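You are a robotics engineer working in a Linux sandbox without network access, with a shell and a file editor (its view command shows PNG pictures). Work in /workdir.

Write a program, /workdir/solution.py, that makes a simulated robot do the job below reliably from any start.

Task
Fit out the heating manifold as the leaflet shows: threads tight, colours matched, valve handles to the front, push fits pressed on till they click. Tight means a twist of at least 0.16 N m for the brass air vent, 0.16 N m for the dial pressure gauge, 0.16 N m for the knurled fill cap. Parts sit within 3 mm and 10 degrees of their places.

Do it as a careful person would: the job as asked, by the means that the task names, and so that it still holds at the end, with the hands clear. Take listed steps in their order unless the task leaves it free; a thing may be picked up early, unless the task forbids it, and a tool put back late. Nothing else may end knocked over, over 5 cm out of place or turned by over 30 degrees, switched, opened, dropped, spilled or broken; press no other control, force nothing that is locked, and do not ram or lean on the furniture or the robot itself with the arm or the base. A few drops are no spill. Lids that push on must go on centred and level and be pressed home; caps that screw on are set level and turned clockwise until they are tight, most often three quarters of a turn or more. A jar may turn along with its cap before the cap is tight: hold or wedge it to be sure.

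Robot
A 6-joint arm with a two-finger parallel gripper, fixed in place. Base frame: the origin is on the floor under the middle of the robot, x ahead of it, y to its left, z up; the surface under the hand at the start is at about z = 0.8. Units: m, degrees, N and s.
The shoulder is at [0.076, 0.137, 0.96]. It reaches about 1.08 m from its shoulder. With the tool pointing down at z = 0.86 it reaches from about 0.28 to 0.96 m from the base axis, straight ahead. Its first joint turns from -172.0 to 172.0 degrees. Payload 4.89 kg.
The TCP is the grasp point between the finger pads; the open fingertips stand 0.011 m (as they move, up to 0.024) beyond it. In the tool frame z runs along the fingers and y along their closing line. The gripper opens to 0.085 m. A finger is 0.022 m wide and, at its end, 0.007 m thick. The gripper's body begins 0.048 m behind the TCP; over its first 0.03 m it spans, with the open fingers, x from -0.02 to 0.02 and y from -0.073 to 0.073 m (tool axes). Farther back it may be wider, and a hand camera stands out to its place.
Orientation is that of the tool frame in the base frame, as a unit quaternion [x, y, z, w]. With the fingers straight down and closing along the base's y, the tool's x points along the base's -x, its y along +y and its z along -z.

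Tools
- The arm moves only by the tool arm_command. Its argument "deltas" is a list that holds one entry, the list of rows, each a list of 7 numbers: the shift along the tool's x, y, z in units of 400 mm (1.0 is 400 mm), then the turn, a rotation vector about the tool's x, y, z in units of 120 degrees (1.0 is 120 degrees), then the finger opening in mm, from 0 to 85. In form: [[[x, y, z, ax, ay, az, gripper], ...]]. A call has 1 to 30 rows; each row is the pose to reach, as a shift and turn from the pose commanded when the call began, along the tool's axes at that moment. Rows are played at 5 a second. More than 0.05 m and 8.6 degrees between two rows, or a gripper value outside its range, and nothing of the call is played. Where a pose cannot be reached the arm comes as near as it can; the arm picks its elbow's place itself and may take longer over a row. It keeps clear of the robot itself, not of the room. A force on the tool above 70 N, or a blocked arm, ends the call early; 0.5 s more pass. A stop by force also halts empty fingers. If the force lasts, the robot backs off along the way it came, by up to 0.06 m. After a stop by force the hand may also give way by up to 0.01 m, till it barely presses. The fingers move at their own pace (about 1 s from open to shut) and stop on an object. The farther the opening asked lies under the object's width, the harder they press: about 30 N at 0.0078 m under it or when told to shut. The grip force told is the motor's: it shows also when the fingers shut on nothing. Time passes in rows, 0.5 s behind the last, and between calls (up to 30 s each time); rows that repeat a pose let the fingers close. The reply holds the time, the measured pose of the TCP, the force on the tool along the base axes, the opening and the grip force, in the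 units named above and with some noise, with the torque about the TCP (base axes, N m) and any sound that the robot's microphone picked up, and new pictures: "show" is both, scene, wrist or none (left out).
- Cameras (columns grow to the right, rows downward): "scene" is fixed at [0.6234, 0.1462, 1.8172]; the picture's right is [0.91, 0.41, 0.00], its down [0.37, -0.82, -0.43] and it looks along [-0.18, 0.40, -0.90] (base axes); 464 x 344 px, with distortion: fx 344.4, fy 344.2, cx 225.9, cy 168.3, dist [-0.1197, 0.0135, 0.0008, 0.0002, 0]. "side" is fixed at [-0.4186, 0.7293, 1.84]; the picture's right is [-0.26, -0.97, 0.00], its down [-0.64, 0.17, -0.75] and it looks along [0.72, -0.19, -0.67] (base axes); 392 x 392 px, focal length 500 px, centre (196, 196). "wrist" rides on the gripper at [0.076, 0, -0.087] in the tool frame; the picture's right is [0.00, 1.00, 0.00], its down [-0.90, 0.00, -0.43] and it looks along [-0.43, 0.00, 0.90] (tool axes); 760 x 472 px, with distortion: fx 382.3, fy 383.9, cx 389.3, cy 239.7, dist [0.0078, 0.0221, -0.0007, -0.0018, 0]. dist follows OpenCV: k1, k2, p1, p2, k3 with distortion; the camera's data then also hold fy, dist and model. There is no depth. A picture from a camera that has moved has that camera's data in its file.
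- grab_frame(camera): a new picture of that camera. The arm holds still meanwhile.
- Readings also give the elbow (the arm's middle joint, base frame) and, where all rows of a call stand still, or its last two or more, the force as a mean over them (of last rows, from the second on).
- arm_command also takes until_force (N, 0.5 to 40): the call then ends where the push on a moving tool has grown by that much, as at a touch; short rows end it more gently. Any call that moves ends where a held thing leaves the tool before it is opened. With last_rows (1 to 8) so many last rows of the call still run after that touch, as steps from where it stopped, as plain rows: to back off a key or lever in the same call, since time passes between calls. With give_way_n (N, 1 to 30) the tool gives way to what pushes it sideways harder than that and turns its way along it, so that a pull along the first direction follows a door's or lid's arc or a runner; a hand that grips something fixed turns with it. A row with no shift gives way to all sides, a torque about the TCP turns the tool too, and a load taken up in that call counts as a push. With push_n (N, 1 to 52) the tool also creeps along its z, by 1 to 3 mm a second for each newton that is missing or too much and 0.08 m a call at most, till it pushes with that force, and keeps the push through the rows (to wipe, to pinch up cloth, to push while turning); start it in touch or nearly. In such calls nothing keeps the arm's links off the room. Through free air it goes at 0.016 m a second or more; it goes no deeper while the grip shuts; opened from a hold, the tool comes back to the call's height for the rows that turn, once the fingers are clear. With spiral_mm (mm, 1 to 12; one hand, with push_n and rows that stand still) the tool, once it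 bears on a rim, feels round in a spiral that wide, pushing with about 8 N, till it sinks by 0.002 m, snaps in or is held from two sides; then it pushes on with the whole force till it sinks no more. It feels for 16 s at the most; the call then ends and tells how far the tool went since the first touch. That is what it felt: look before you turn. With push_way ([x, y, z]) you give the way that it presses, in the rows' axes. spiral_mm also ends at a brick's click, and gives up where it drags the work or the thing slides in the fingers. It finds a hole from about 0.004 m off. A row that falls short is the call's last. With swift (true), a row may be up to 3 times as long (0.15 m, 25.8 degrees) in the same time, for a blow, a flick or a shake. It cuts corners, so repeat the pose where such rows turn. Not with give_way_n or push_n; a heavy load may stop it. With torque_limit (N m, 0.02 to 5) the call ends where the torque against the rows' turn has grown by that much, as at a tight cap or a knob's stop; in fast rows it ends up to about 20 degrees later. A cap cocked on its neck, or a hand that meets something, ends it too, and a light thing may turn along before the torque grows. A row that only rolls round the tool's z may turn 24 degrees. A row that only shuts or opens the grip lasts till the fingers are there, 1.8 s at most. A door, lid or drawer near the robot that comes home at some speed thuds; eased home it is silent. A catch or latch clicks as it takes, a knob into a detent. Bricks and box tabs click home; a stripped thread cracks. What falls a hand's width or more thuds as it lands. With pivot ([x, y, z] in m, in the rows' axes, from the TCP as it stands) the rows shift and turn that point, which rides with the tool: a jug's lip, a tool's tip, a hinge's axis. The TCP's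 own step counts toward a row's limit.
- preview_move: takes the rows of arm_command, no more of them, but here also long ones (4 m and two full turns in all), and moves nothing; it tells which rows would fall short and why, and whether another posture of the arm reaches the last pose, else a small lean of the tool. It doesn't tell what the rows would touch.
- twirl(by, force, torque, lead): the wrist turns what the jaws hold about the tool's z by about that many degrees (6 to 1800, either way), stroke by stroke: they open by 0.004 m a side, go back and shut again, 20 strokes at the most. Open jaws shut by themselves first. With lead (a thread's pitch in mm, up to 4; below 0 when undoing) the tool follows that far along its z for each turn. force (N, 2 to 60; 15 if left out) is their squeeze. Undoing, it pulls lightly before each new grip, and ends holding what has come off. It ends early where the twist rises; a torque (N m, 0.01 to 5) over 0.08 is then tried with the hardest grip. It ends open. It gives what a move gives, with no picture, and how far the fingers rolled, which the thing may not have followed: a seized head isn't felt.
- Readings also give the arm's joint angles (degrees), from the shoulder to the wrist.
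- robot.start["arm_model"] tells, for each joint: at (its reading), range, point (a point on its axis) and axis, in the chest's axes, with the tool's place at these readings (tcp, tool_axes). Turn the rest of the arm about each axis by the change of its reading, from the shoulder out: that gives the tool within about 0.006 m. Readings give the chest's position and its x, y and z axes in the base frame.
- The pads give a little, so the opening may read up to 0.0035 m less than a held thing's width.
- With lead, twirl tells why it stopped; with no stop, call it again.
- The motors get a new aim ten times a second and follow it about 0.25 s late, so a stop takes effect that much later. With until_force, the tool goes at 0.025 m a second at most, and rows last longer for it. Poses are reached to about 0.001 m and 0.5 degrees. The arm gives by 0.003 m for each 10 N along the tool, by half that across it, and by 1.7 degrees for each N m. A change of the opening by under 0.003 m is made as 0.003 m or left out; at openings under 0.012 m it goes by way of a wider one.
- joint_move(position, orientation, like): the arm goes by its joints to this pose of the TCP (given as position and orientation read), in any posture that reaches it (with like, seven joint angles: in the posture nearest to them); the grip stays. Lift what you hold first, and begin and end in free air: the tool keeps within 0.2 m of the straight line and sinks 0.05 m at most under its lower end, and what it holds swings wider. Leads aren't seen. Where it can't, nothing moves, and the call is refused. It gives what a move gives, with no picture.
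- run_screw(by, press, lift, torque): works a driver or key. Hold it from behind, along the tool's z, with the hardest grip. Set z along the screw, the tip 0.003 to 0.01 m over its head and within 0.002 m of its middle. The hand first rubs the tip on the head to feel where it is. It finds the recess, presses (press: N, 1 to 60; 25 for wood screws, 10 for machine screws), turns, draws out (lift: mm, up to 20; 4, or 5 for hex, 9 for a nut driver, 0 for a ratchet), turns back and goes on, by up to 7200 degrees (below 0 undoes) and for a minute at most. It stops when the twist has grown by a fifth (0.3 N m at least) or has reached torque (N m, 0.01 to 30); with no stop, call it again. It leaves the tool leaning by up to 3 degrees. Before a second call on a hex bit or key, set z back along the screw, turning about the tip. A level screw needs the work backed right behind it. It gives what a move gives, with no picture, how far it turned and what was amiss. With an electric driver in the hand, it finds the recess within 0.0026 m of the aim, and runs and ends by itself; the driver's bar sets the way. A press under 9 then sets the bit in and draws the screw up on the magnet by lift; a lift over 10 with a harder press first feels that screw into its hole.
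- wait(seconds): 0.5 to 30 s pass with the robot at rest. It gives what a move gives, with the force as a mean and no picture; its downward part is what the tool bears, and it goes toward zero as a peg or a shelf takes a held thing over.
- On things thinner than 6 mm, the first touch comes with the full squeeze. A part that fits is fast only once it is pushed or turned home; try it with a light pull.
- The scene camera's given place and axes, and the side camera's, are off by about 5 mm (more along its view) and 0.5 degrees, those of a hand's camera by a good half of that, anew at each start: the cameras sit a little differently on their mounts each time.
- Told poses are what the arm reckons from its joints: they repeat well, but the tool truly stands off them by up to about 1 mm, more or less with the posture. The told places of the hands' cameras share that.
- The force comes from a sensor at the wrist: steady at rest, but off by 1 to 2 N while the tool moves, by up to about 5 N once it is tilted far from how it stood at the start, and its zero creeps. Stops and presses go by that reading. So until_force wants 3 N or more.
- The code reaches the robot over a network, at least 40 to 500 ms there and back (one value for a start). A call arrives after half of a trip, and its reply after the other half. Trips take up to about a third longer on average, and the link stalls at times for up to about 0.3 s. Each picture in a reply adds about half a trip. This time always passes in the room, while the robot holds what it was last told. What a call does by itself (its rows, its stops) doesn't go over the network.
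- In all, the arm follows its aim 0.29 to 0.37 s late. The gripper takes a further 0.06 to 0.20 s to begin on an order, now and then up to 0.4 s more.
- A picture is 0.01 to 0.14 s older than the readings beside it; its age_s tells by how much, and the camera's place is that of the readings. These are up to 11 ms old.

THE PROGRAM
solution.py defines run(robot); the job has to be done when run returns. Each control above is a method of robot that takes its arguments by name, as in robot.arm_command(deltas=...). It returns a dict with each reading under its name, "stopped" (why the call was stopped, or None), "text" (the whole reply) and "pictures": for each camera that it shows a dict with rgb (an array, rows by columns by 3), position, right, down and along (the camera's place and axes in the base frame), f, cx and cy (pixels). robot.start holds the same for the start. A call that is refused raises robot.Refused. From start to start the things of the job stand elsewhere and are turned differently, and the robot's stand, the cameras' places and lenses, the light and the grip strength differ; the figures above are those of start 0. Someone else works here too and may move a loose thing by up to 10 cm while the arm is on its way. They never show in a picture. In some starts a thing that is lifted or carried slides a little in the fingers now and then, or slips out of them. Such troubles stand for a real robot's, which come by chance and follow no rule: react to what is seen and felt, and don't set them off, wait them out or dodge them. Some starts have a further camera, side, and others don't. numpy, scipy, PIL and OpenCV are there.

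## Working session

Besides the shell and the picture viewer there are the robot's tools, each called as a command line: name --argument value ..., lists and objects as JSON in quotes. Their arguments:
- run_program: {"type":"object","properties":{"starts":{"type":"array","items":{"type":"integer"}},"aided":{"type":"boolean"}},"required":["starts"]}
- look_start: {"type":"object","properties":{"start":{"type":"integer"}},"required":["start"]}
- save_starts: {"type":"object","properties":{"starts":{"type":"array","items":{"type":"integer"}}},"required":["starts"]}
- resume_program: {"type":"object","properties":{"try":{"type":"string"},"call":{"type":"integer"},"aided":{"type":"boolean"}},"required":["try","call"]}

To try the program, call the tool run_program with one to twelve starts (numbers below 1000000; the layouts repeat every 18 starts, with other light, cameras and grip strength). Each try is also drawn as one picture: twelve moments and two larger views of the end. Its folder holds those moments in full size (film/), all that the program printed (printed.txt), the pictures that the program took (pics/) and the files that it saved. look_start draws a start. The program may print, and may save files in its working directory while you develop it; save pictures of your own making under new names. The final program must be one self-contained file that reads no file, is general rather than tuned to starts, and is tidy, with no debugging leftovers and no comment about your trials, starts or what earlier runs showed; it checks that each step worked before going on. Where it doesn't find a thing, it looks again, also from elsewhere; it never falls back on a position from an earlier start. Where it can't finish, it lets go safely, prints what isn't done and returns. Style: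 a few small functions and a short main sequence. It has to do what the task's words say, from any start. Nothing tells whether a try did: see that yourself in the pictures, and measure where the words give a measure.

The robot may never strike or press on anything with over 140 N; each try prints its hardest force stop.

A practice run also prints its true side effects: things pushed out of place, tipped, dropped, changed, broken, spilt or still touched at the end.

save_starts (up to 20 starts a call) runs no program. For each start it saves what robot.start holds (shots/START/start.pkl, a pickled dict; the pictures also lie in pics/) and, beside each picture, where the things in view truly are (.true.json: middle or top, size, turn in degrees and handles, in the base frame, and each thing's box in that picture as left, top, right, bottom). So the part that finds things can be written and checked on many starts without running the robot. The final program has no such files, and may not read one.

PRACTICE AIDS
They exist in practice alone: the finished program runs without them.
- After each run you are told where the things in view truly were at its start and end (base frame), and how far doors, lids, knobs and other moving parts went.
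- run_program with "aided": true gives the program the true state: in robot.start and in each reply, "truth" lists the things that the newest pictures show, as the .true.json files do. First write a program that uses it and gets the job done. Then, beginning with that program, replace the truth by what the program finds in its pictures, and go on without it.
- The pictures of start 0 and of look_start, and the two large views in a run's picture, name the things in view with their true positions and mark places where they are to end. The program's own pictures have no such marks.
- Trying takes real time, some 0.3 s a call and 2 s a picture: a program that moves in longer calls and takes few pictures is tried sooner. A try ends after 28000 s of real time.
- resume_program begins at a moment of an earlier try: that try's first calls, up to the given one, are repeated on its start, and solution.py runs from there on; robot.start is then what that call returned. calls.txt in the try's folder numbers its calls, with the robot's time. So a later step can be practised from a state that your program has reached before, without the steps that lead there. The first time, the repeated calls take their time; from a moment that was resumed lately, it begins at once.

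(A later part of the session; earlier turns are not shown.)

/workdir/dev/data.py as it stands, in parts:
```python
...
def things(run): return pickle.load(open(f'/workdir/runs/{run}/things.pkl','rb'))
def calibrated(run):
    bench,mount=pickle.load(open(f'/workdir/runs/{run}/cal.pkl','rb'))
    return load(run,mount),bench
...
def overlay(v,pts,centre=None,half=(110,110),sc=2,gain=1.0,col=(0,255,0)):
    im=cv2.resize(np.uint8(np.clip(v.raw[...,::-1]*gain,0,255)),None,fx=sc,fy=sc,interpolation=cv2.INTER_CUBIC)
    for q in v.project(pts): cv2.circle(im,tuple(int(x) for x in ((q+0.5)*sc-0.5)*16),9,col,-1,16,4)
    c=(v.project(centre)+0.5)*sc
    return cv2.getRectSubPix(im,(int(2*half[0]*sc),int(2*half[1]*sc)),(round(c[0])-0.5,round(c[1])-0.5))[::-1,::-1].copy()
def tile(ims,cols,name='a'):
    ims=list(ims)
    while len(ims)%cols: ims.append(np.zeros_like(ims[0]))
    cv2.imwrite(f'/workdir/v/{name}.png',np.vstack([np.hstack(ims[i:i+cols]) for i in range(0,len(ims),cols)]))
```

```bash
cd /workdir; cat dev/src/30_manifold.py dev/src/60_motion.py dev/x.py dev/rec.py dev/data.py dev/build.sh
```

```text
# ---------------------------------------------------------------- the manifold

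TABLE, BOARD = -15.5 * MM, -6.5 * MM  # heights in the manifold's frame
PORTS = (np.arange(6) - 2.5) * 58 * MM
LABEL_Y, LABEL_HALF = -36 * MM, np.array([20, 9]) * MM
LABEL_COLOURS = [(125, 118, 108)] + [(135, 55, 50), (60, 80, 115), (120, 90, 20)] + [(125, 118, 108)] * 2
PLATE_COLOUR = (45, 43, 42)
BOSS, STUB = np.array([(62.9, 12), (62.9, 6.8)]) * MM, np.array([(76, 7.5), (56.9, 12.3)]) * MM  # (height, radius)
RIMS = [BOSS, STUB, STUB, STUB, BOSS, []]


def label_strip(pixel):
    """The row of labels as it looks from above."""
    x, y = np.meshgrid(np.arange(-0.174, 0.1741, pixel), np.arange(-0.012, 0.0121, pixel))
    strip = np.full(x.shape + (3,), PLATE_COLOUR, np.float32)
    for port, colour in zip(PORTS, LABEL_COLOURS):
        strip[(abs(x - port) < LABEL_HALF[0]) & (abs(y) < LABEL_HALF[1])] = colour
    return cv2.GaussianBlur(strip, (0, 0), 0.7)


def match_labels(view, middle, reach, yaws, pixel):
    """The best match of the label strip within reach of middle: its score and the manifold's pose."""
    strip, steps = tones(label_strip(pixel)) * CONTRAST, np.arange(-reach - 0.18, reach + 0.18, pixel)
    picture = tones(cv2.GaussianBlur(view.rgb, (0, 0), 0.8)) * CONTRAST
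    flat = np.stack(np.broadcast_arrays(steps, steps[abs(steps) < reach + 0.02, None], 0), -1)
    best = (-1, None)
    for yaw in yaws:
        plane = shift(middle) @ turn(Z, yaw)
        scores = cv2.matchTemplate(sample(picture, view.project(place(plane, flat))), strip, cv2.TM_CCOEFF_NORMED)
        _, score, _, (column, row) = cv2.minMaxLoc(scores)
        if score > best[0]:
            found = flat[row + len(strip) // 2, column + strip.shape[1] // 2]
            best = (score, plane @ shift(found - LABEL_Y * Y))
    return best


def spot_manifold(view, height):
    """Searches a whole picture for the manifold: the score and its pose."""
    eye, along = origin(view.camera), axis(view.camera)
    middle = eye + along * (height - eye[2]) / min(along[2], -0.3)
    score, pose = match_labels(view, middle, 0.5, np.arange(0, 360, 4.0), 4 * MM)
    return match_labels(view, origin(pose @ shift(LABEL_Y * Y)), 0.02, heading(pose) + np.arange(-4, 4.1, 0.5), 2 * MM)


def manifold_outline(eye):
    """Points and tangents on the labels' borders and on the rims of the ports."""
    x, y = np.linspace(-0.85, 0.85, 8), np.linspace(-0.7, 0.7, 4)
    border = np.vstack([grid(x, [-1, 1], [0]), grid([-1, 1], y, [0])]) * [*LABEL_HALF, 0] + LABEL_Y * Y
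    sides = np.repeat([X, Y], [16, 8], 0)
    points, tangents = [], []
    for port, rims in zip(PORTS, RIMS):
        hidden = border[:, 1] + (eye[1] - border[:, 1]) * 0.05 / eye[2] > -0.017
        points.append(border[~hidden] + port * X)
        tangents.append(sides[~hidden])
        for height, radius in rims:
            points.append(around(20) * radius + [port, 0, height])
            tangents.append(np.cross(Z, around(20)))
    return np.vstack(points), np.vstack(tangents)


def calibrate(views, rough):
    """The manifold's pose and the correction of the hand camera's mount, from views at different angles."""
    ends, spread = grid(PORTS[[0, 5]], [LABEL_Y], [0]), np.array([0.02, 0.02, 0.01, 1e-9, 1e-9, 0.05])
    matches = [match_labels(view, origin(rough @ shift(LABEL_Y * Y)), 0.035, heading(rough) + np.arange(-2, 2.1, 0.5),
                            1.5 * MM) for view in views]
    seen = [(view, view.project(place(pose, ends))) for view, (score, pose) in zip(views, matches) if score > 0.62]
    if len(seen) < 4:
        raise Trouble("the manifold's labels were not seen well enough")

    def misses(change):
        points, mount = place(rough @ step(change[:6] * spread), ends), step(change[6:] * MOUNT_SPREAD)
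        return np.r_[np.ravel([view.pixels(local(view.told @ mount, points)) - at for view, at in seen]), change]

    change = least_squares(misses, np.zeros(12), loss="soft_l1").x
    return fit(views, manifold_outline, rough @ step(change[:6] * spread), spread, [4, 3, 3, 2, 2],
               step(change[6:] * MOUNT_SPREAD))[:2]


# ---------------------------------------------------------------- moving

CAMERA_AT, CAMERA_ALONG = np.array([0.076, 0, -0.087]), unit(np.array([-0.43, 0, 0.90]))
NO_BALLS = np.zeros((0, 4))


class Room:
    """What the arm must keep clear of: the bench top and a cloud of points on the things that stand on it."""

    def __init__(self, bench, points):
        self.bench, self.tree = bench, cKDTree(np.vstack([points, -Z]))

    def floor(self, points, margin=0.0):
        """The height of the board or the table under the points."""
        at = local(self.bench, points)
        on_board = (abs(at[..., 0]) < 0.33 + margin) & (abs(at[..., 1] + 0.035) < 0.14 + margin)
        return origin(self.bench)[2] + np.where(on_board, BOARD, TABLE)

    def gaps(self, centres, radii):
        """How far each set of balls stays from the things, and from the bench top."""
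        things = np.minimum(self.tree.query(centres, distance_upper_bound=0.1)[0], 0.1) - radii
        return things.min(-1), (centres[..., 2] - radii - self.floor(centres, 0.003)).min(-1)


class Arm:
    """The robot's calls, in terms of poses."""

    def __init__(self, robot):
        self.robot, self.reply = robot, robot.start
        self.base = np.add(robot.start["chest position"], robot.start["arm_model"]["point"][0])
        self.opening = min(self.width, 85 * MM)
        self.mount = np.eye(4)
        self.load = NO_BALLS

    @property
    def pose(self):
        pose = shift(self.reply["position"])
        pose[:3, :3] = Rotation.from_quat(self.reply["orientation"]).as_matrix()
        return pose

    @property
    def joints(self):
        return np.delete(self.reply["joint angles"], 2)

    @property
    def width(self):
        return self.reply["gripper_width"]

    def rows(self, steps, **options):
        """Plays shifts and turns, given in the tool's axes."""
        scale = np.repeat([1 / 0.4, 3 / (2 * np.pi)], 3)
        rows = [[*(six * scale).tolist(), round(self.opening / MM, 2)] for six in steps]
        self.reply = self.robot.arm_command(deltas=[rows], **options)
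        return self.reply

    def hold(self, count=2, **options):
        return self.rows(np.zeros((count, 6)), **options)

    def grip(self, opening):
        self.opening = float(np.clip(opening, 0, 85 * MM))
        self.hold(3)

    def follow(self, poses, **options):
        """Goes through the poses; tells whether it came to the end of them."""
        for first in range(0, len(poses), 30):
            if self.rows([step_between(self.pose, pose) for pose in poses[first:first + 30]], **options)["stopped"]:
                return False
        return True

    def move(self, goal, pace=0.02, **options):
        """Goes straight to the goal, so many metres a row."""
        way = step_between(self.pose, goal)
        count = int(max(norm(way[:3]) / pace, norm(way[3:]) / np.radians(6))) + 1
        return self.follow(self.pose @ step(np.outer(np.arange(1, count + 1) / count, way)), **options)

    def look(self):
        return View(self.hold(1, show="wrist")["pictures"]["wrist"], self.mount, self.pose, self.width)

    def gaps(self, room, joints, opening=None):
        balls = hand_balls(self.width if opening is None else opening)
        return room.gaps(*arm_balls(self.base, joints, np.vstack([balls, self.load])))

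    def raised(self, joints, height, inward):
        """The joints with the tool at least this high and drawn in toward the base, more so if reach demands it."""
        pose = links_at(self.base, joints)[3]
        outward = unit((origin(pose) - self.base) * [1, 1, 0])
        moves = max(height - pose[2, 3], 0) * Z - np.outer(inward + np.arange(0, 0.3, 0.02), outward)
        options = joints_for(self.base, shift(moves) @ pose)
        return next((option for option in options if np.isfinite(option[0])), joints)

    def between(self, stops):
        """Joint angles from stop to stop, close enough together to be played as rows."""
        fine = np.vstack([np.linspace(a, b, 200) for a, b in zip(stops, stops[1:])])
        poses = links_at(self.base, fine)[3]
        turns = np.maximum(*(angle(axis(poses[1:], k), axis(poses[:-1], k)) for k in (0, 2)))
        effort = np.r_[0, np.cumsum(np.maximum(norm(np.diff(origin(poses), axis=0)) / 0.035, turns / 6))]
        marks = np.linspace(0, effort[-1], int(effort[-1]) + 2)[1:]
        return fine[np.minimum(np.searchsorted(effort, marks), len(fine) - 1)]

    def travel(self, room, goal):
        """Goes to the goal by the best of several ways over and round the things in the room."""
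        start, end = self.joints, joints_for(self.base, goal)
        if np.isnan(end[0]):
            raise Trouble("a pose is out of reach")
        ways = [self.between([start, end])]
        for height in origin(room.bench)[2] + np.arange(0.1, 0.41, 0.06):
            up, down = self.raised(start, height, 0), self.raised(end, height, 0)
            ways.append(self.between([start, up, down, end]))
            ways.append(self.between([start, up, self.raised(start, height, 0.14), self.raised(end, height, 0.14),
                                      down, end]))
        gaps = [np.minimum(*self.gaps(room, way)) for way in ways]
        best = np.argmin([len(gap) + (np.maximum(0.035 - gap, 0) ** 2).sum() * 1e5 for gap in gaps])
        options = {"until_force": 8} if gaps[best].min() < 4 * MM else {}
        if not self.follow(links_at(self.base, ways[best])[3], **options):
            raise Trouble("the way was blocked")

    def visit(self, room, target, distance, yaw=0, lean=0):
        """Takes a picture of the target, from nearer the base or farther away if the place asked for is no good."""
        wish = (shift(target - origin(room.bench)) @ room.bench @ turn(Z, yaw) @ DOWN @ turn(Y, lean))
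        across = unit(np.cross(target - self.base, Z))
        tips, extras = grid(np.arange(0, 46, 5), np.arange(0, 0.21, 0.04)).T
        poses = (shift(target) @ turn(across, tips) @ shift(-target) @ wish
                 @ shift(-CAMERA_AT - np.outer(distance + extras, CAMERA_ALONG)))
        joints = joints_for(self.base, poses)
        for index in np.argsort(tips + 400 * extras):
            if np.isfinite(joints[index, 0]) and min(self.gaps(room, joints[index])) > 0.02:
                self.travel(room, poses[index])
                return [self.look()]
        return []


import pickle
META=[]
_look=Arm.look
TAG=['']
def look(self):
    v=_look(self)
    META.append(dict(tag=TAG[0],tool=v.tool,opening=v.opening,truth=self.reply.get('truth'),time=self.reply['time'],pos=np.array(self.reply['pictures']['wrist']['position'])))
    pickle.dump(META,open('meta.pkl','wb'))
    return v
Arm.look=look
def run(robot):
    arm=Arm(robot)
    score,bench=spot_manifold(View(robot.start['pictures']['scene']),0.8155)
    room=Room(bench,np.zeros((0,3)))
    at=lambda x,y,z=0: place(bench,np.array([[x,y,z]]))[0]
    TAG[0]='cal'
    for yaw,lean in [(0,0),(0,-25),(55,0),(110,10),(0,20),(-55,0),(-110,10)]:
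        arm.visit(room,at(0,-0.02,0.03),0.33,yaw,lean)
    TAG[0]='survey'
    for x in np.linspace(-0.33,0.33,7): arm.visit(room,at(x,-0.09),0.46,0,14)
    for x in np.linspace(0.33,-0.33,7): arm.visit(room,at(x,0.03,0.06),0.47,0,-14)
    things={}
    for m in META:
        for t in m['truth']:
            if 'size' in t: things[(t['name'],tuple(np.round(t['centre'],2)))]=t
    pickle.dump((bench,list(things.values())),open('things.pkl','wb'))
    blocks=[((-0.47,-0.36),(0.0,0.25),(0,0.24)),((0.28,0.42),(0.13,0.3),(0,0.45)),((0.39,0.5),(-0.2,-0.05),(0,0.08)),((-0.2,0.3),(-0.05,0.05),(0.07,0.09)),((-0.28,-0.24),(-0.1,0.08),(0.04,0.06))]
    room=Room(bench,place(bench,np.vstack([grid(*[np.arange(a,b+0.001,0.02) for a,b in bl]) for bl in blocks])))
    for t in sorted(things.values(),key=lambda t:local(bench,np.array([t['centre']]))[0,0]):
        n=t['name']
        if any(w in n for w in ('vent','gauge','cap')) or ('valve' in n and (t['tilt'] or 'red' in n)) or 'yellow band' in n:
            TAG[0]=n
            for yaw,lean in [(-35,0),(35,0)]: arm.visit(room,np.array(t['centre']),0.21,yaw,lean)
    print(len(META))


import pickle
META=[]
_look=Arm.look
TAG=['']
def look(self):
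    v=_look(self)
    META.append(dict(tag=TAG[0],tool=v.tool,opening=v.opening,truth=self.reply.get('truth'),time=self.reply['time'],pos=np.array(self.reply['pictures']['wrist']['position'])))
    pickle.dump(META,open('meta.pkl','wb'))
    return v
Arm.look=look
from lib import *
import pickle,json,glob,os,time
def load(run,mount=np.eye(4)):
    d='/workdir/runs/'+run
    meta=pickle.load(open(d+'/meta.pkl','rb'))
    F=sorted(glob.glob(d+'/pics/*_wrist.png'),key=lambda f:int(os.path.basename(f).split('_')[0]))[1:]
    out=[]
    for m,f in zip(meta,F):
        p=json.load(open(f[:-4]+'.json')); assert abs(np.array(p['position'])-m['pos']).max()<1e-3,(f,)
        p['rgb']=cv2.imread(f)[...,::-1].copy()
        v=View(p,m.get('mount',mount),m['tool'],m['opening']); v.tag=m['tag']; v.file=f; v.meta=m; v.raw=p['rgb']; out.append(v)
    return out
RUNS=['007_start14']+['008_start%d'%i for i in (3,5,7,9,10,12,13,22)]
def things(run): return pickle.load(open(f'/workdir/runs/{run}/things.pkl','rb'))
def calibrated(run):
    bench,mount=pickle.load(open(f'/workdir/runs/{run}/cal.pkl','rb'))
    return load(run,mount),bench
def yaw(T): return np.degrees(np.arctan2(T[1,0],T[0,0]))
np.set_printoptions(precision=3,suppress=True,linewidth=200)
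def overlay(v,pts,centre=None,half=(110,110),sc=2,gain=1.0,col=(0,255,0)):
    im=cv2.resize(np.uint8(np.clip(v.raw[...,::-1]*gain,0,255)),None,fx=sc,fy=sc,interpolation=cv2.INTER_CUBIC)
    for q in v.project(pts): cv2.circle(im,tuple(int(x) for x in ((q+0.5)*sc-0.5)*16),9,col,-1,16,4)
    c=(v.project(centre)+0.5)*sc
    return cv2.getRectSubPix(im,(int(2*half[0]*sc),int(2*half[1]*sc)),(round(c[0])-0.5,round(c[1])-0.5))[::-1,::-1].copy()
def tile(ims,cols,name='a'):
    ims=list(ims)
    while len(ims)%cols: ims.append(np.zeros_like(ims[0]))
    cv2.imwrite(f'/workdir/v/{name}.png',np.vstack([np.hstack(ims[i:i+cols]) for i in range(0,len(ims),cols)]))
#!/bin/bash
# build.sh [extra file]: concatenates src into solution.py (and lib.py for offline tests)
cd /workdir; cat dev/src/*.py > dev/lib.py; cat dev/src/*.py $1 > solution.py
```

```bash
cd /workdir; cat v/truth.txt | head -120; ls runs/008_start3/pics | head -60; ls v
```

```text
--- 0
  brass air ve 0.393 0.853 0.825 -135.0 90 0.809 0.841
  dial pressur 0.38 0.672 0.831 82.0 0 0.809 0.853
  knurled fill 0.592 0.42 0.817 -166.0 0 0.809 0.826
  red banded p 0.817 0.456 0.854 -45.0 0 0.809 0.899
  red push fit 0.408 0.779 0.839 -45.0 0 0.809 0.869
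  white push f 0.419 0.367 0.813 -158.0 0 0.8 0.826
  white push f 0.722 0.332 0.822 134.0 0 0.809 0.835
  white push f 0.776 0.319 0.822 -143.0 0 0.809 0.835
--- 1
  brass air ve 0.292 0.517 0.825 -35.0 90 0.809 0.841
  dial pressur 0.507 0.419 0.831 53.0 0 0.809 0.853
  knurled fill 0.407 0.305 0.808 101.0 0 0.8 0.817
  red banded p 0.746 0.385 0.854 -45.0 0 0.809 0.899
  red push fit 0.337 0.708 0.839 -45.0 0 0.809 0.869
  white push f 0.365 0.265 0.813 -150.0 0 0.8 0.826
  white push f 0.532 0.194 0.813 46.0 0 0.8 0.826
  white push f 0.561 0.254 0.822 100.0 0 0.809 0.835
--- 2
  brass air ve 0.305 0.531 0.816 51.0 90 0.794 0.838
  dial pressur 0.408 0.544 0.831 83.0 0 0.809 0.853
  knurled fill 0.492 0.339 0.808 43.0 0 0.8 0.817
  red banded p 0.852 0.421 0.854 -45.0 0 0.809 0.899
  red push fit 0.443 0.743 0.839 -45.0 0 0.809 0.869
  white push f 0.529 0.37 0.813 -160.0 0 0.8 0.826
  white push f 0.767 0.385 0.822 142.0 0 0.809 0.835
  white push f 0.773 0.274 0.822 38.0 0 0.809 0.835
--- 3
  brass air ve 0.244 0.371 0.816 -133.0 90 0.798 0.834
  dial pressur 0.212 0.549 0.822 -42.0 92 0.792 0.852
  knurled fill 0.509 0.396 0.817 -29.0 0 0.809 0.826
  red banded p 0.746 0.386 0.854 -45.0 0 0.809 0.899
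  red push fit 0.321 0.693 0.822 22.0 90 0.808 0.836
  white push f 0.412 0.333 0.813 -6.0 0 0.8 0.826
  white push f 0.574 0.303 0.822 -45.0 0 0.809 0.835
  white push f 0.587 0.245 0.822 -9.0 0 0.809 0.835
--- 4
  brass air ve 0.427 0.735 0.825 173.0 90 0.809 0.841
  dial pressur 0.405 0.419 0.831 104.0 0 0.809 0.853
  knurled fill 0.56 0.301 0.817 171.0 0 0.809 0.826
  red banded p 0.817 0.315 0.854 -45.0 0 0.809 0.899
  red push fit 0.408 0.637 0.839 -45.0 0 0.809 0.869
  white push f 0.49 0.268 0.813 168.0 0 0.8 0.826
  white push f 0.684 0.24 0.822 150.0 0 0.809 0.835
  white push f 0.717 0.074 0.812 -164.0 90 0.795 0.83
--- 5
  brass air ve 0.509 0.578 0.844 -145.0 0 0.811 0.878
  dial pressur 0.358 0.746 0.831 168.0 0 0.809 0.853
  knurled fill 0.572 0.476 0.817 -157.0 0 0.809 0.826
  red banded p 0.887 0.456 0.854 -45.0 0 0.809 0.899
  red push fit 0.479 0.779 0.839 -45.0 0 0.809 0.869
  white push f 0.569 0.404 0.812 135.0 90 0.797 0.827
  white push f 0.688 0.293 0.812 -48.0 90 0.797 0.827
  white push f 0.759 0.39 0.822 0.0 0 0.809 0.835
--- 6
  brass air ve 0.283 0.68 0.825 -106.0 90 0.809 0.841
  dial pressur 0.334 0.602 0.822 -69.0 0 0.8 0.844
  knurled fill 0.539 0.47 0.817 77.0 0 0.809 0.826
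  red banded p 0.781 0.491 0.854 -45.0 0 0.809 0.899
  red push fit 0.373 0.814 0.839 -45.0 0 0.809 0.869
  white push f 0.454 0.43 0.813 43.0 0 0.8 0.826
  white push f 0.545 0.323 0.813 -93.0 0 0.8 0.826
  white push f 0.648 0.228 0.813 18.0 0 0.8 0.826
--- 7
  brass air ve 0.353 0.519 0.825 65.0 90 0.802 0.848
  dial pressur 0.368 0.439 0.833 -45.0 0 0.811 0.855
  knurled fill 0.38 0.376 0.817 24.0 0 0.809 0.826
  red banded p 0.746 0.315 0.854 -45.0 0 0.809 0.899
  red push fit 0.337 0.637 0.839 -45.0 0 0.809 0.869
  white push f 0.513 0.304 0.822 130.0 0 0.809 0.835
  white push f 0.585 0.227 0.822 128.0 0 0.809 0.835
  white push f 0.606 0.131 0.822 28.0 0 0.809 0.835
--- 8
  brass air ve 0.203 0.647 0.825 -1.0 90 0.809 0.841
  dial pressur 0.147 0.744 0.831 -149.0 0 0.809 0.853
  knurled fill 0.444 0.368 0.817 53.0 0 0.809 0.826
  red banded p 0.64 0.421 0.854 -45.0 0 0.809 0.899
  red push fit 0.231 0.743 0.839 -45.0 0 0.809 0.869
  white push f 0.419 0.325 0.822 31.0 0 0.809 0.835
  white push f 0.503 0.353 0.822 116.0 0 0.809 0.835
  white push f 0.551 0.282 0.822 -102.0 0 0.809 0.835
--- 9
  brass air ve 0.09 0.851 0.816 98.0 90 0.796 0.836
  dial pressur 0.276 0.514 0.831 -86.0 0 0.809 0.853
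  knurled fill 0.376 0.448 0.817 -40.0 0 0.809 0.826
  red banded p 0.64 0.421 0.854 -45.0 0 0.809 0.899
  red push fit 0.231 0.743 0.839 -45.0 0 0.809 0.869
  white push f 0.366 0.314 0.813 -171.0 0 0.8 0.826
  white push f 0.435 0.274 0.812 137.0 88 0.799 0.825
  white push f 0.456 0.194 0.813 -161.0 0 0.8 0.826
--- 10
  brass air ve 0.166 0.59 0.816 -149.0 90 0.797 0.835
  dial pressur 0.274 0.928 0.822 -131.0 92 0.79 0.854
  knurled fill 0.351 0.44 0.808 37.0 0 0.8 0.817
  red banded p 0.71 0.492 0.854 -45.0 0 0.809 0.899
  red push fit 0.302 0.814 0.839 -45.0 0 0.809 0.869
  white push f 0.422 0.417 0.813 -51.0 0 0.8 0.826
  white push f 0.553 0.432 0.822 -148.0 0 0.809 0.835
  white push f 0.582 0.325 0.822 -83.0 0 0.809 0.835
--- 11
  brass air ve 0.353 0.596 0.826 114.0 93 0.808 0.844
  dial pressur 0.484 0.509 0.831 -170.0 0 0.809 0.853
  knurled fill 0.547 0.256 0.808 -2.0 0 0.8 0.817
  red banded p 0.817 0.385 0.854 -45.0 0 0.809 0.899
  red push fit 0.408 0.708 0.839 -45.0 0 0.809 0.869
  white push f 0.505 0.436 0.822 82.0 0 0.809 0.835
  white push f 0.582 0.153 0.813 120.0 0 0.8 0.826
  white push f 0.667 0.317 0.822 -135.0 0 0.809 0.835
--- 12
  blue push fi 0.466 0.738 0.82 163.0 90 0.803 0.837
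  brass air ve 0.415 0.726 0.825 -3.0 90 0.806 0.843
  dial pressur 0.513 0.462 0.831 168.0 0 0.809 0.853
  knurled fill 0.581 0.306 0.817 -47.0 0 0.809 0.826
  red banded p 0.852 0.35 0.854 -45.0 0 0.809 0.899
  red push fit 0.443 0.672 0.839 -45.0 0 0.809 0.869
  white push f 0.5 0.314 0.813 39.0 0 0.8 0.826
  white push f 0.702 0.305 0.822 -104.0 0 0.809 0.835
  white push f 0.794 0.141 0.812 48.0 90 0.797 0.827
--- 13
  brass air ve 0.367 0.627 0.825 -42.0 90 0.809 0.841
000_scene.json
000_scene.png
000_side.json
000_side.png
000_wrist.json
000_wrist.png
002_wrist.json
002_wrist.png
005_wrist.json
005_wrist.png
008_wrist.json
008_wrist.png
010_wrist.json
010_wrist.png
013_wrist.json
013_wrist.png
015_wrist.json
015_wrist.png
018_wrist.json
018_wrist.png
021_wrist.json
021_wrist.png
023_wrist.json
023_wrist.png
026_wrist.json
026_wrist.png
028_wrist.json
028_wrist.png
031_wrist.json
031_wrist.png
033_wrist.json
033_wrist.png
036_wrist.json
036_wrist.png
038_wrist.json
038_wrist.png
041_wrist.json
041_wrist.png
043_wrist.json
043_wrist.png
046_wrist.json
046_wrist.png
048_wrist.json
048_wrist.png
051_wrist.json
051_wrist.png
053_wrist.json
053_wrist.png
056_wrist.json
056_wrist.png
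059_wrist.json
059_wrist.png
061_wrist.json
061_wrist.png
064_wrist.json
064_wrist.png
067_wrist.json
067_wrist.png
069_wrist.json
069_wrist.png
a.png
b.png
c.png
scenes0.png
scenes1.png
truth.txt
```

View /workdir/start0/pics/000_scene.png

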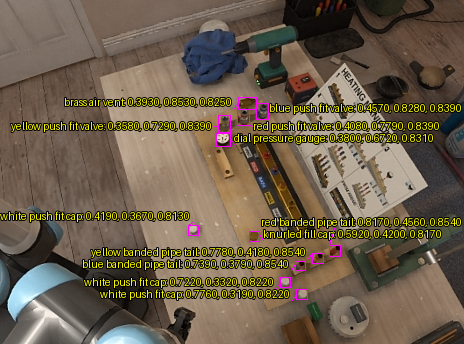

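```bash
cd /workdir/dev; cat > t_show.py <<'E'
from data import *
import sys
V,bench=calibrated(sys.argv[1])
S=[v for v in V if v.tag==sys.argv[2]]
idx=[int(i) for i in sys.argv[3].split(',')]
tile([S[i].raw[::-1,::-1,::-1].copy() for i in idx],2)
E
python t_show.py 008_start12 survey 1,3,5,12,10,8
```

```text
(no output)
```

View /workdir/v/a.png

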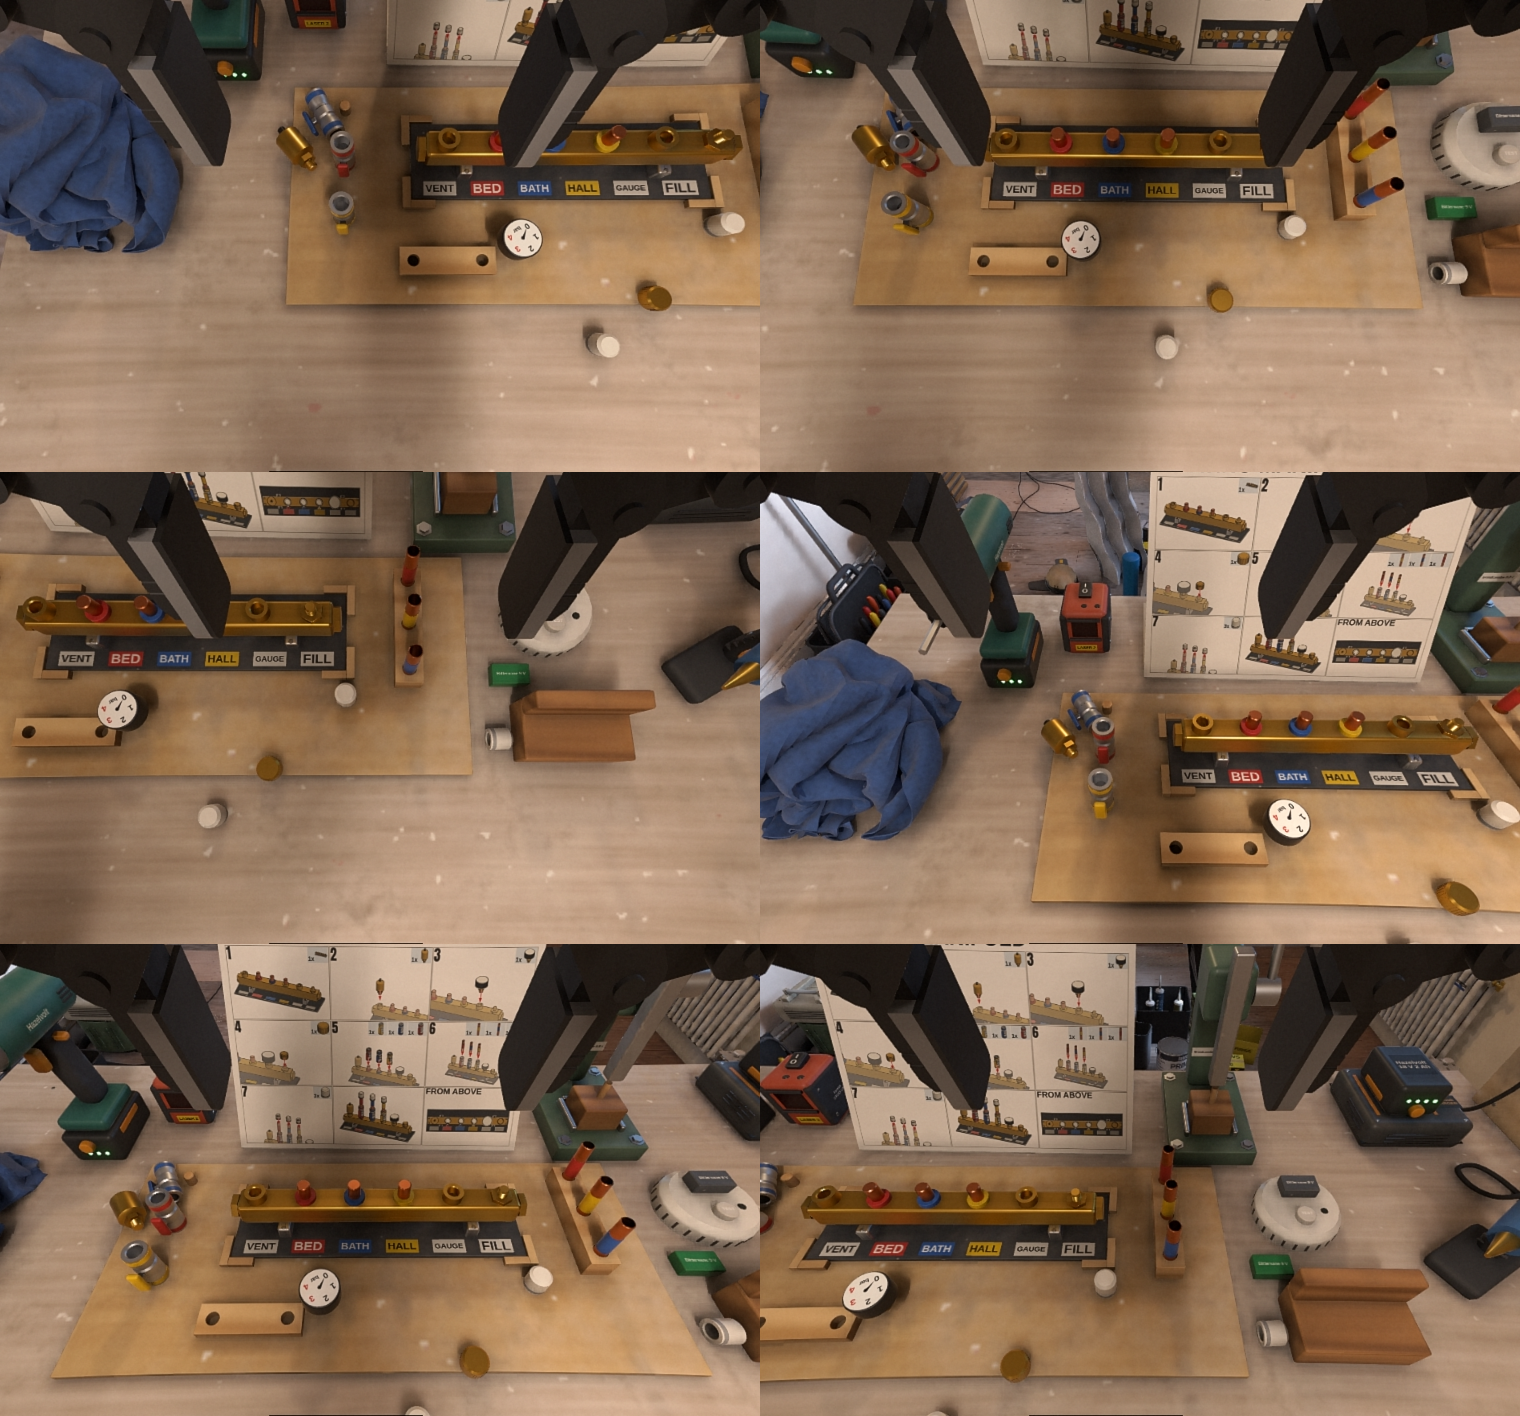

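```bash
cd /workdir/dev; python - <<'E'
from data import *
b,T=things('008_start12')
for t in T: print({k:v for k,v in t.items() if k not in('box',)})
V,bench=calibrated('008_start12')
print([v.tag for v in V][21:])
ims=[]
for run,name in [('008_start12','vent'),('008_start3','vent'),('008_start5','vent'),('008_start3','gauge'),('008_start3','red push'),('008_start13','yellow push'),('008_start22','red push'),('008_start22','yellow band'),('007_start14','fill'),('007_start14','gauge')]:
    V,bench=calibrated(run); T=things(run)[1]
    t=[t for t in T if name in t['name']][0]
    for v in [v for v in V if name in v.tag][:2]:
        ims.append(overlay(v,np.zeros((0,3))+np.array([[0,0,0]]),np.array(t['centre']),(70,70),2.8,1.3))
tile(ims,5)
E
```

```text
{'name': 'brass air vent', 'centre': [0.415, 0.726, 0.825], 'size': [0.032, 0.032, 0.067], 'yaw': -3.0, 'tilt': 90, 'foot_top_z': [0.806, 0.843]}
{'name': 'dial pressure gauge', 'centre': [0.513, 0.462, 0.831], 'size': [0.044, 0.044, 0.044], 'yaw': 168.0, 'tilt': 0, 'foot_top_z': [0.809, 0.853]}
{'name': 'knurled fill cap', 'centre': [0.581, 0.306, 0.817], 'size': [0.027, 0.027, 0.017], 'yaw': -47.0, 'tilt': 0, 'foot_top_z': [0.809, 0.826]}
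{'name': 'red push fit valve', 'centre': [0.443, 0.672, 0.839], 'size': [0.026, 0.038, 0.06], 'yaw': -45.0, 'tilt': 0, 'foot_top_z': [0.809, 0.869]}
{'name': 'blue push fit valve', 'centre': [0.466, 0.738, 0.82], 'size': [0.026, 0.038, 0.06], 'yaw': 163.0, 'tilt': 90, 'foot_top_z': [0.803, 0.837]}
{'name': 'yellow push fit valve', 'centre': [0.394, 0.623, 0.839], 'size': [0.026, 0.038, 0.06], 'yaw': -45.0, 'tilt': 0, 'foot_top_z': [0.809, 0.869]}
{'name': 'red banded pipe tail', 'centre': [0.852, 0.35, 0.854], 'size': [0.015, 0.015, 0.09], 'yaw': -45.0, 'tilt': 0, 'foot_top_z': [0.809, 0.899]}
{'name': 'blue banded pipe tail', 'centre': [0.774, 0.272, 0.854], 'size': [0.015, 0.015, 0.09], 'yaw': -45.0, 'tilt': 0, 'foot_top_z': [0.809, 0.899]}
{'name': 'yellow banded pipe tail', 'centre': [0.813, 0.311, 0.854], 'size': [0.015, 0.015, 0.09], 'yaw': -45.0, 'tilt': 0, 'foot_top_z': [0.809, 0.899]}
{'name': 'white push fit cap', 'centre': [0.5, 0.314, 0.813], 'size': [0.025, 0.025, 0.026], 'yaw': 39.0, 'tilt': 0, 'foot_top_z': [0.8, 0.826]}
{'name': 'white push fit cap', 'centre': [0.702, 0.305, 0.822], 'size': [0.025, 0.025, 0.026], 'yaw': -104.0, 'tilt': 0, 'foot_top_z': [0.809, 0.835]}
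{'name': 'white push fit cap', 'centre': [0.794, 0.141, 0.812], 'size': [0.025, 0.025, 0.026], 'yaw': 48.0, 'tilt': 90, 'foot_top_z': [0.797, 0.827]}
{'name': 'heating manifold', 'centre': [0.633, 0.491, 0.851], 'size': [0.36, 0.1, 0.084], 'yaw': -45.0, 'tilt': 0, 'foot_top_z': [0.809, 0.892]}
{'name': 'manifold kit board', 'centre': [0.608, 0.467, 0.819], 'size': [0.66, 0.28, 0.039], 'yaw': -45.0, 'tilt': 0, 'foot_top_z': [0.8, 0.839]}
{'name': 'manifold leaflet', 'centre': [0.8, 0.654, 0.933], 'size': [0.42, 0.193, 0.265], 'yaw': -46.0, 'tilt': 0, 'foot_top_z': [0.8, 1.065]}
{'name': 'drill driver', 'centre': [0.449, 0.887, 0.944], 'size': [0.066, 0.174, 0.182], 'yaw': 135.0, 'tilt': 180, 'foot_top_z': [0.852, 1.035]}
{'name': 'green block battery', 'centre': [0.863, 0.184, 0.808], 'size': [0.046, 0.026, 0.017], 'yaw': -45.0, 'tilt': 0, 'foot_top_z': [0.8, 0.817]}
{'name': 'oak moulding', 'centre': [0.856, 0.092, 0.84], 'size': [0.12, 0.07, 0.08], 'yaw': -45.0, 'tilt': 0, 'foot_top_z': [0.8, 0.88]}
['brass air vent', 'brass air vent', 'blue push fit valve', 'blue push fit valve', 'red push fit valve', 'red push fit valve', 'dial pressure gauge', 'dial pressure gauge', 'white push fit cap', 'white push fit cap', 'knurled fill cap', 'knurled fill cap', 'white push fit cap', 'white push fit cap', 'yellow banded pipe tail', 'yellow banded pipe tail', 'white push fit cap', 'white push fit cap']
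```

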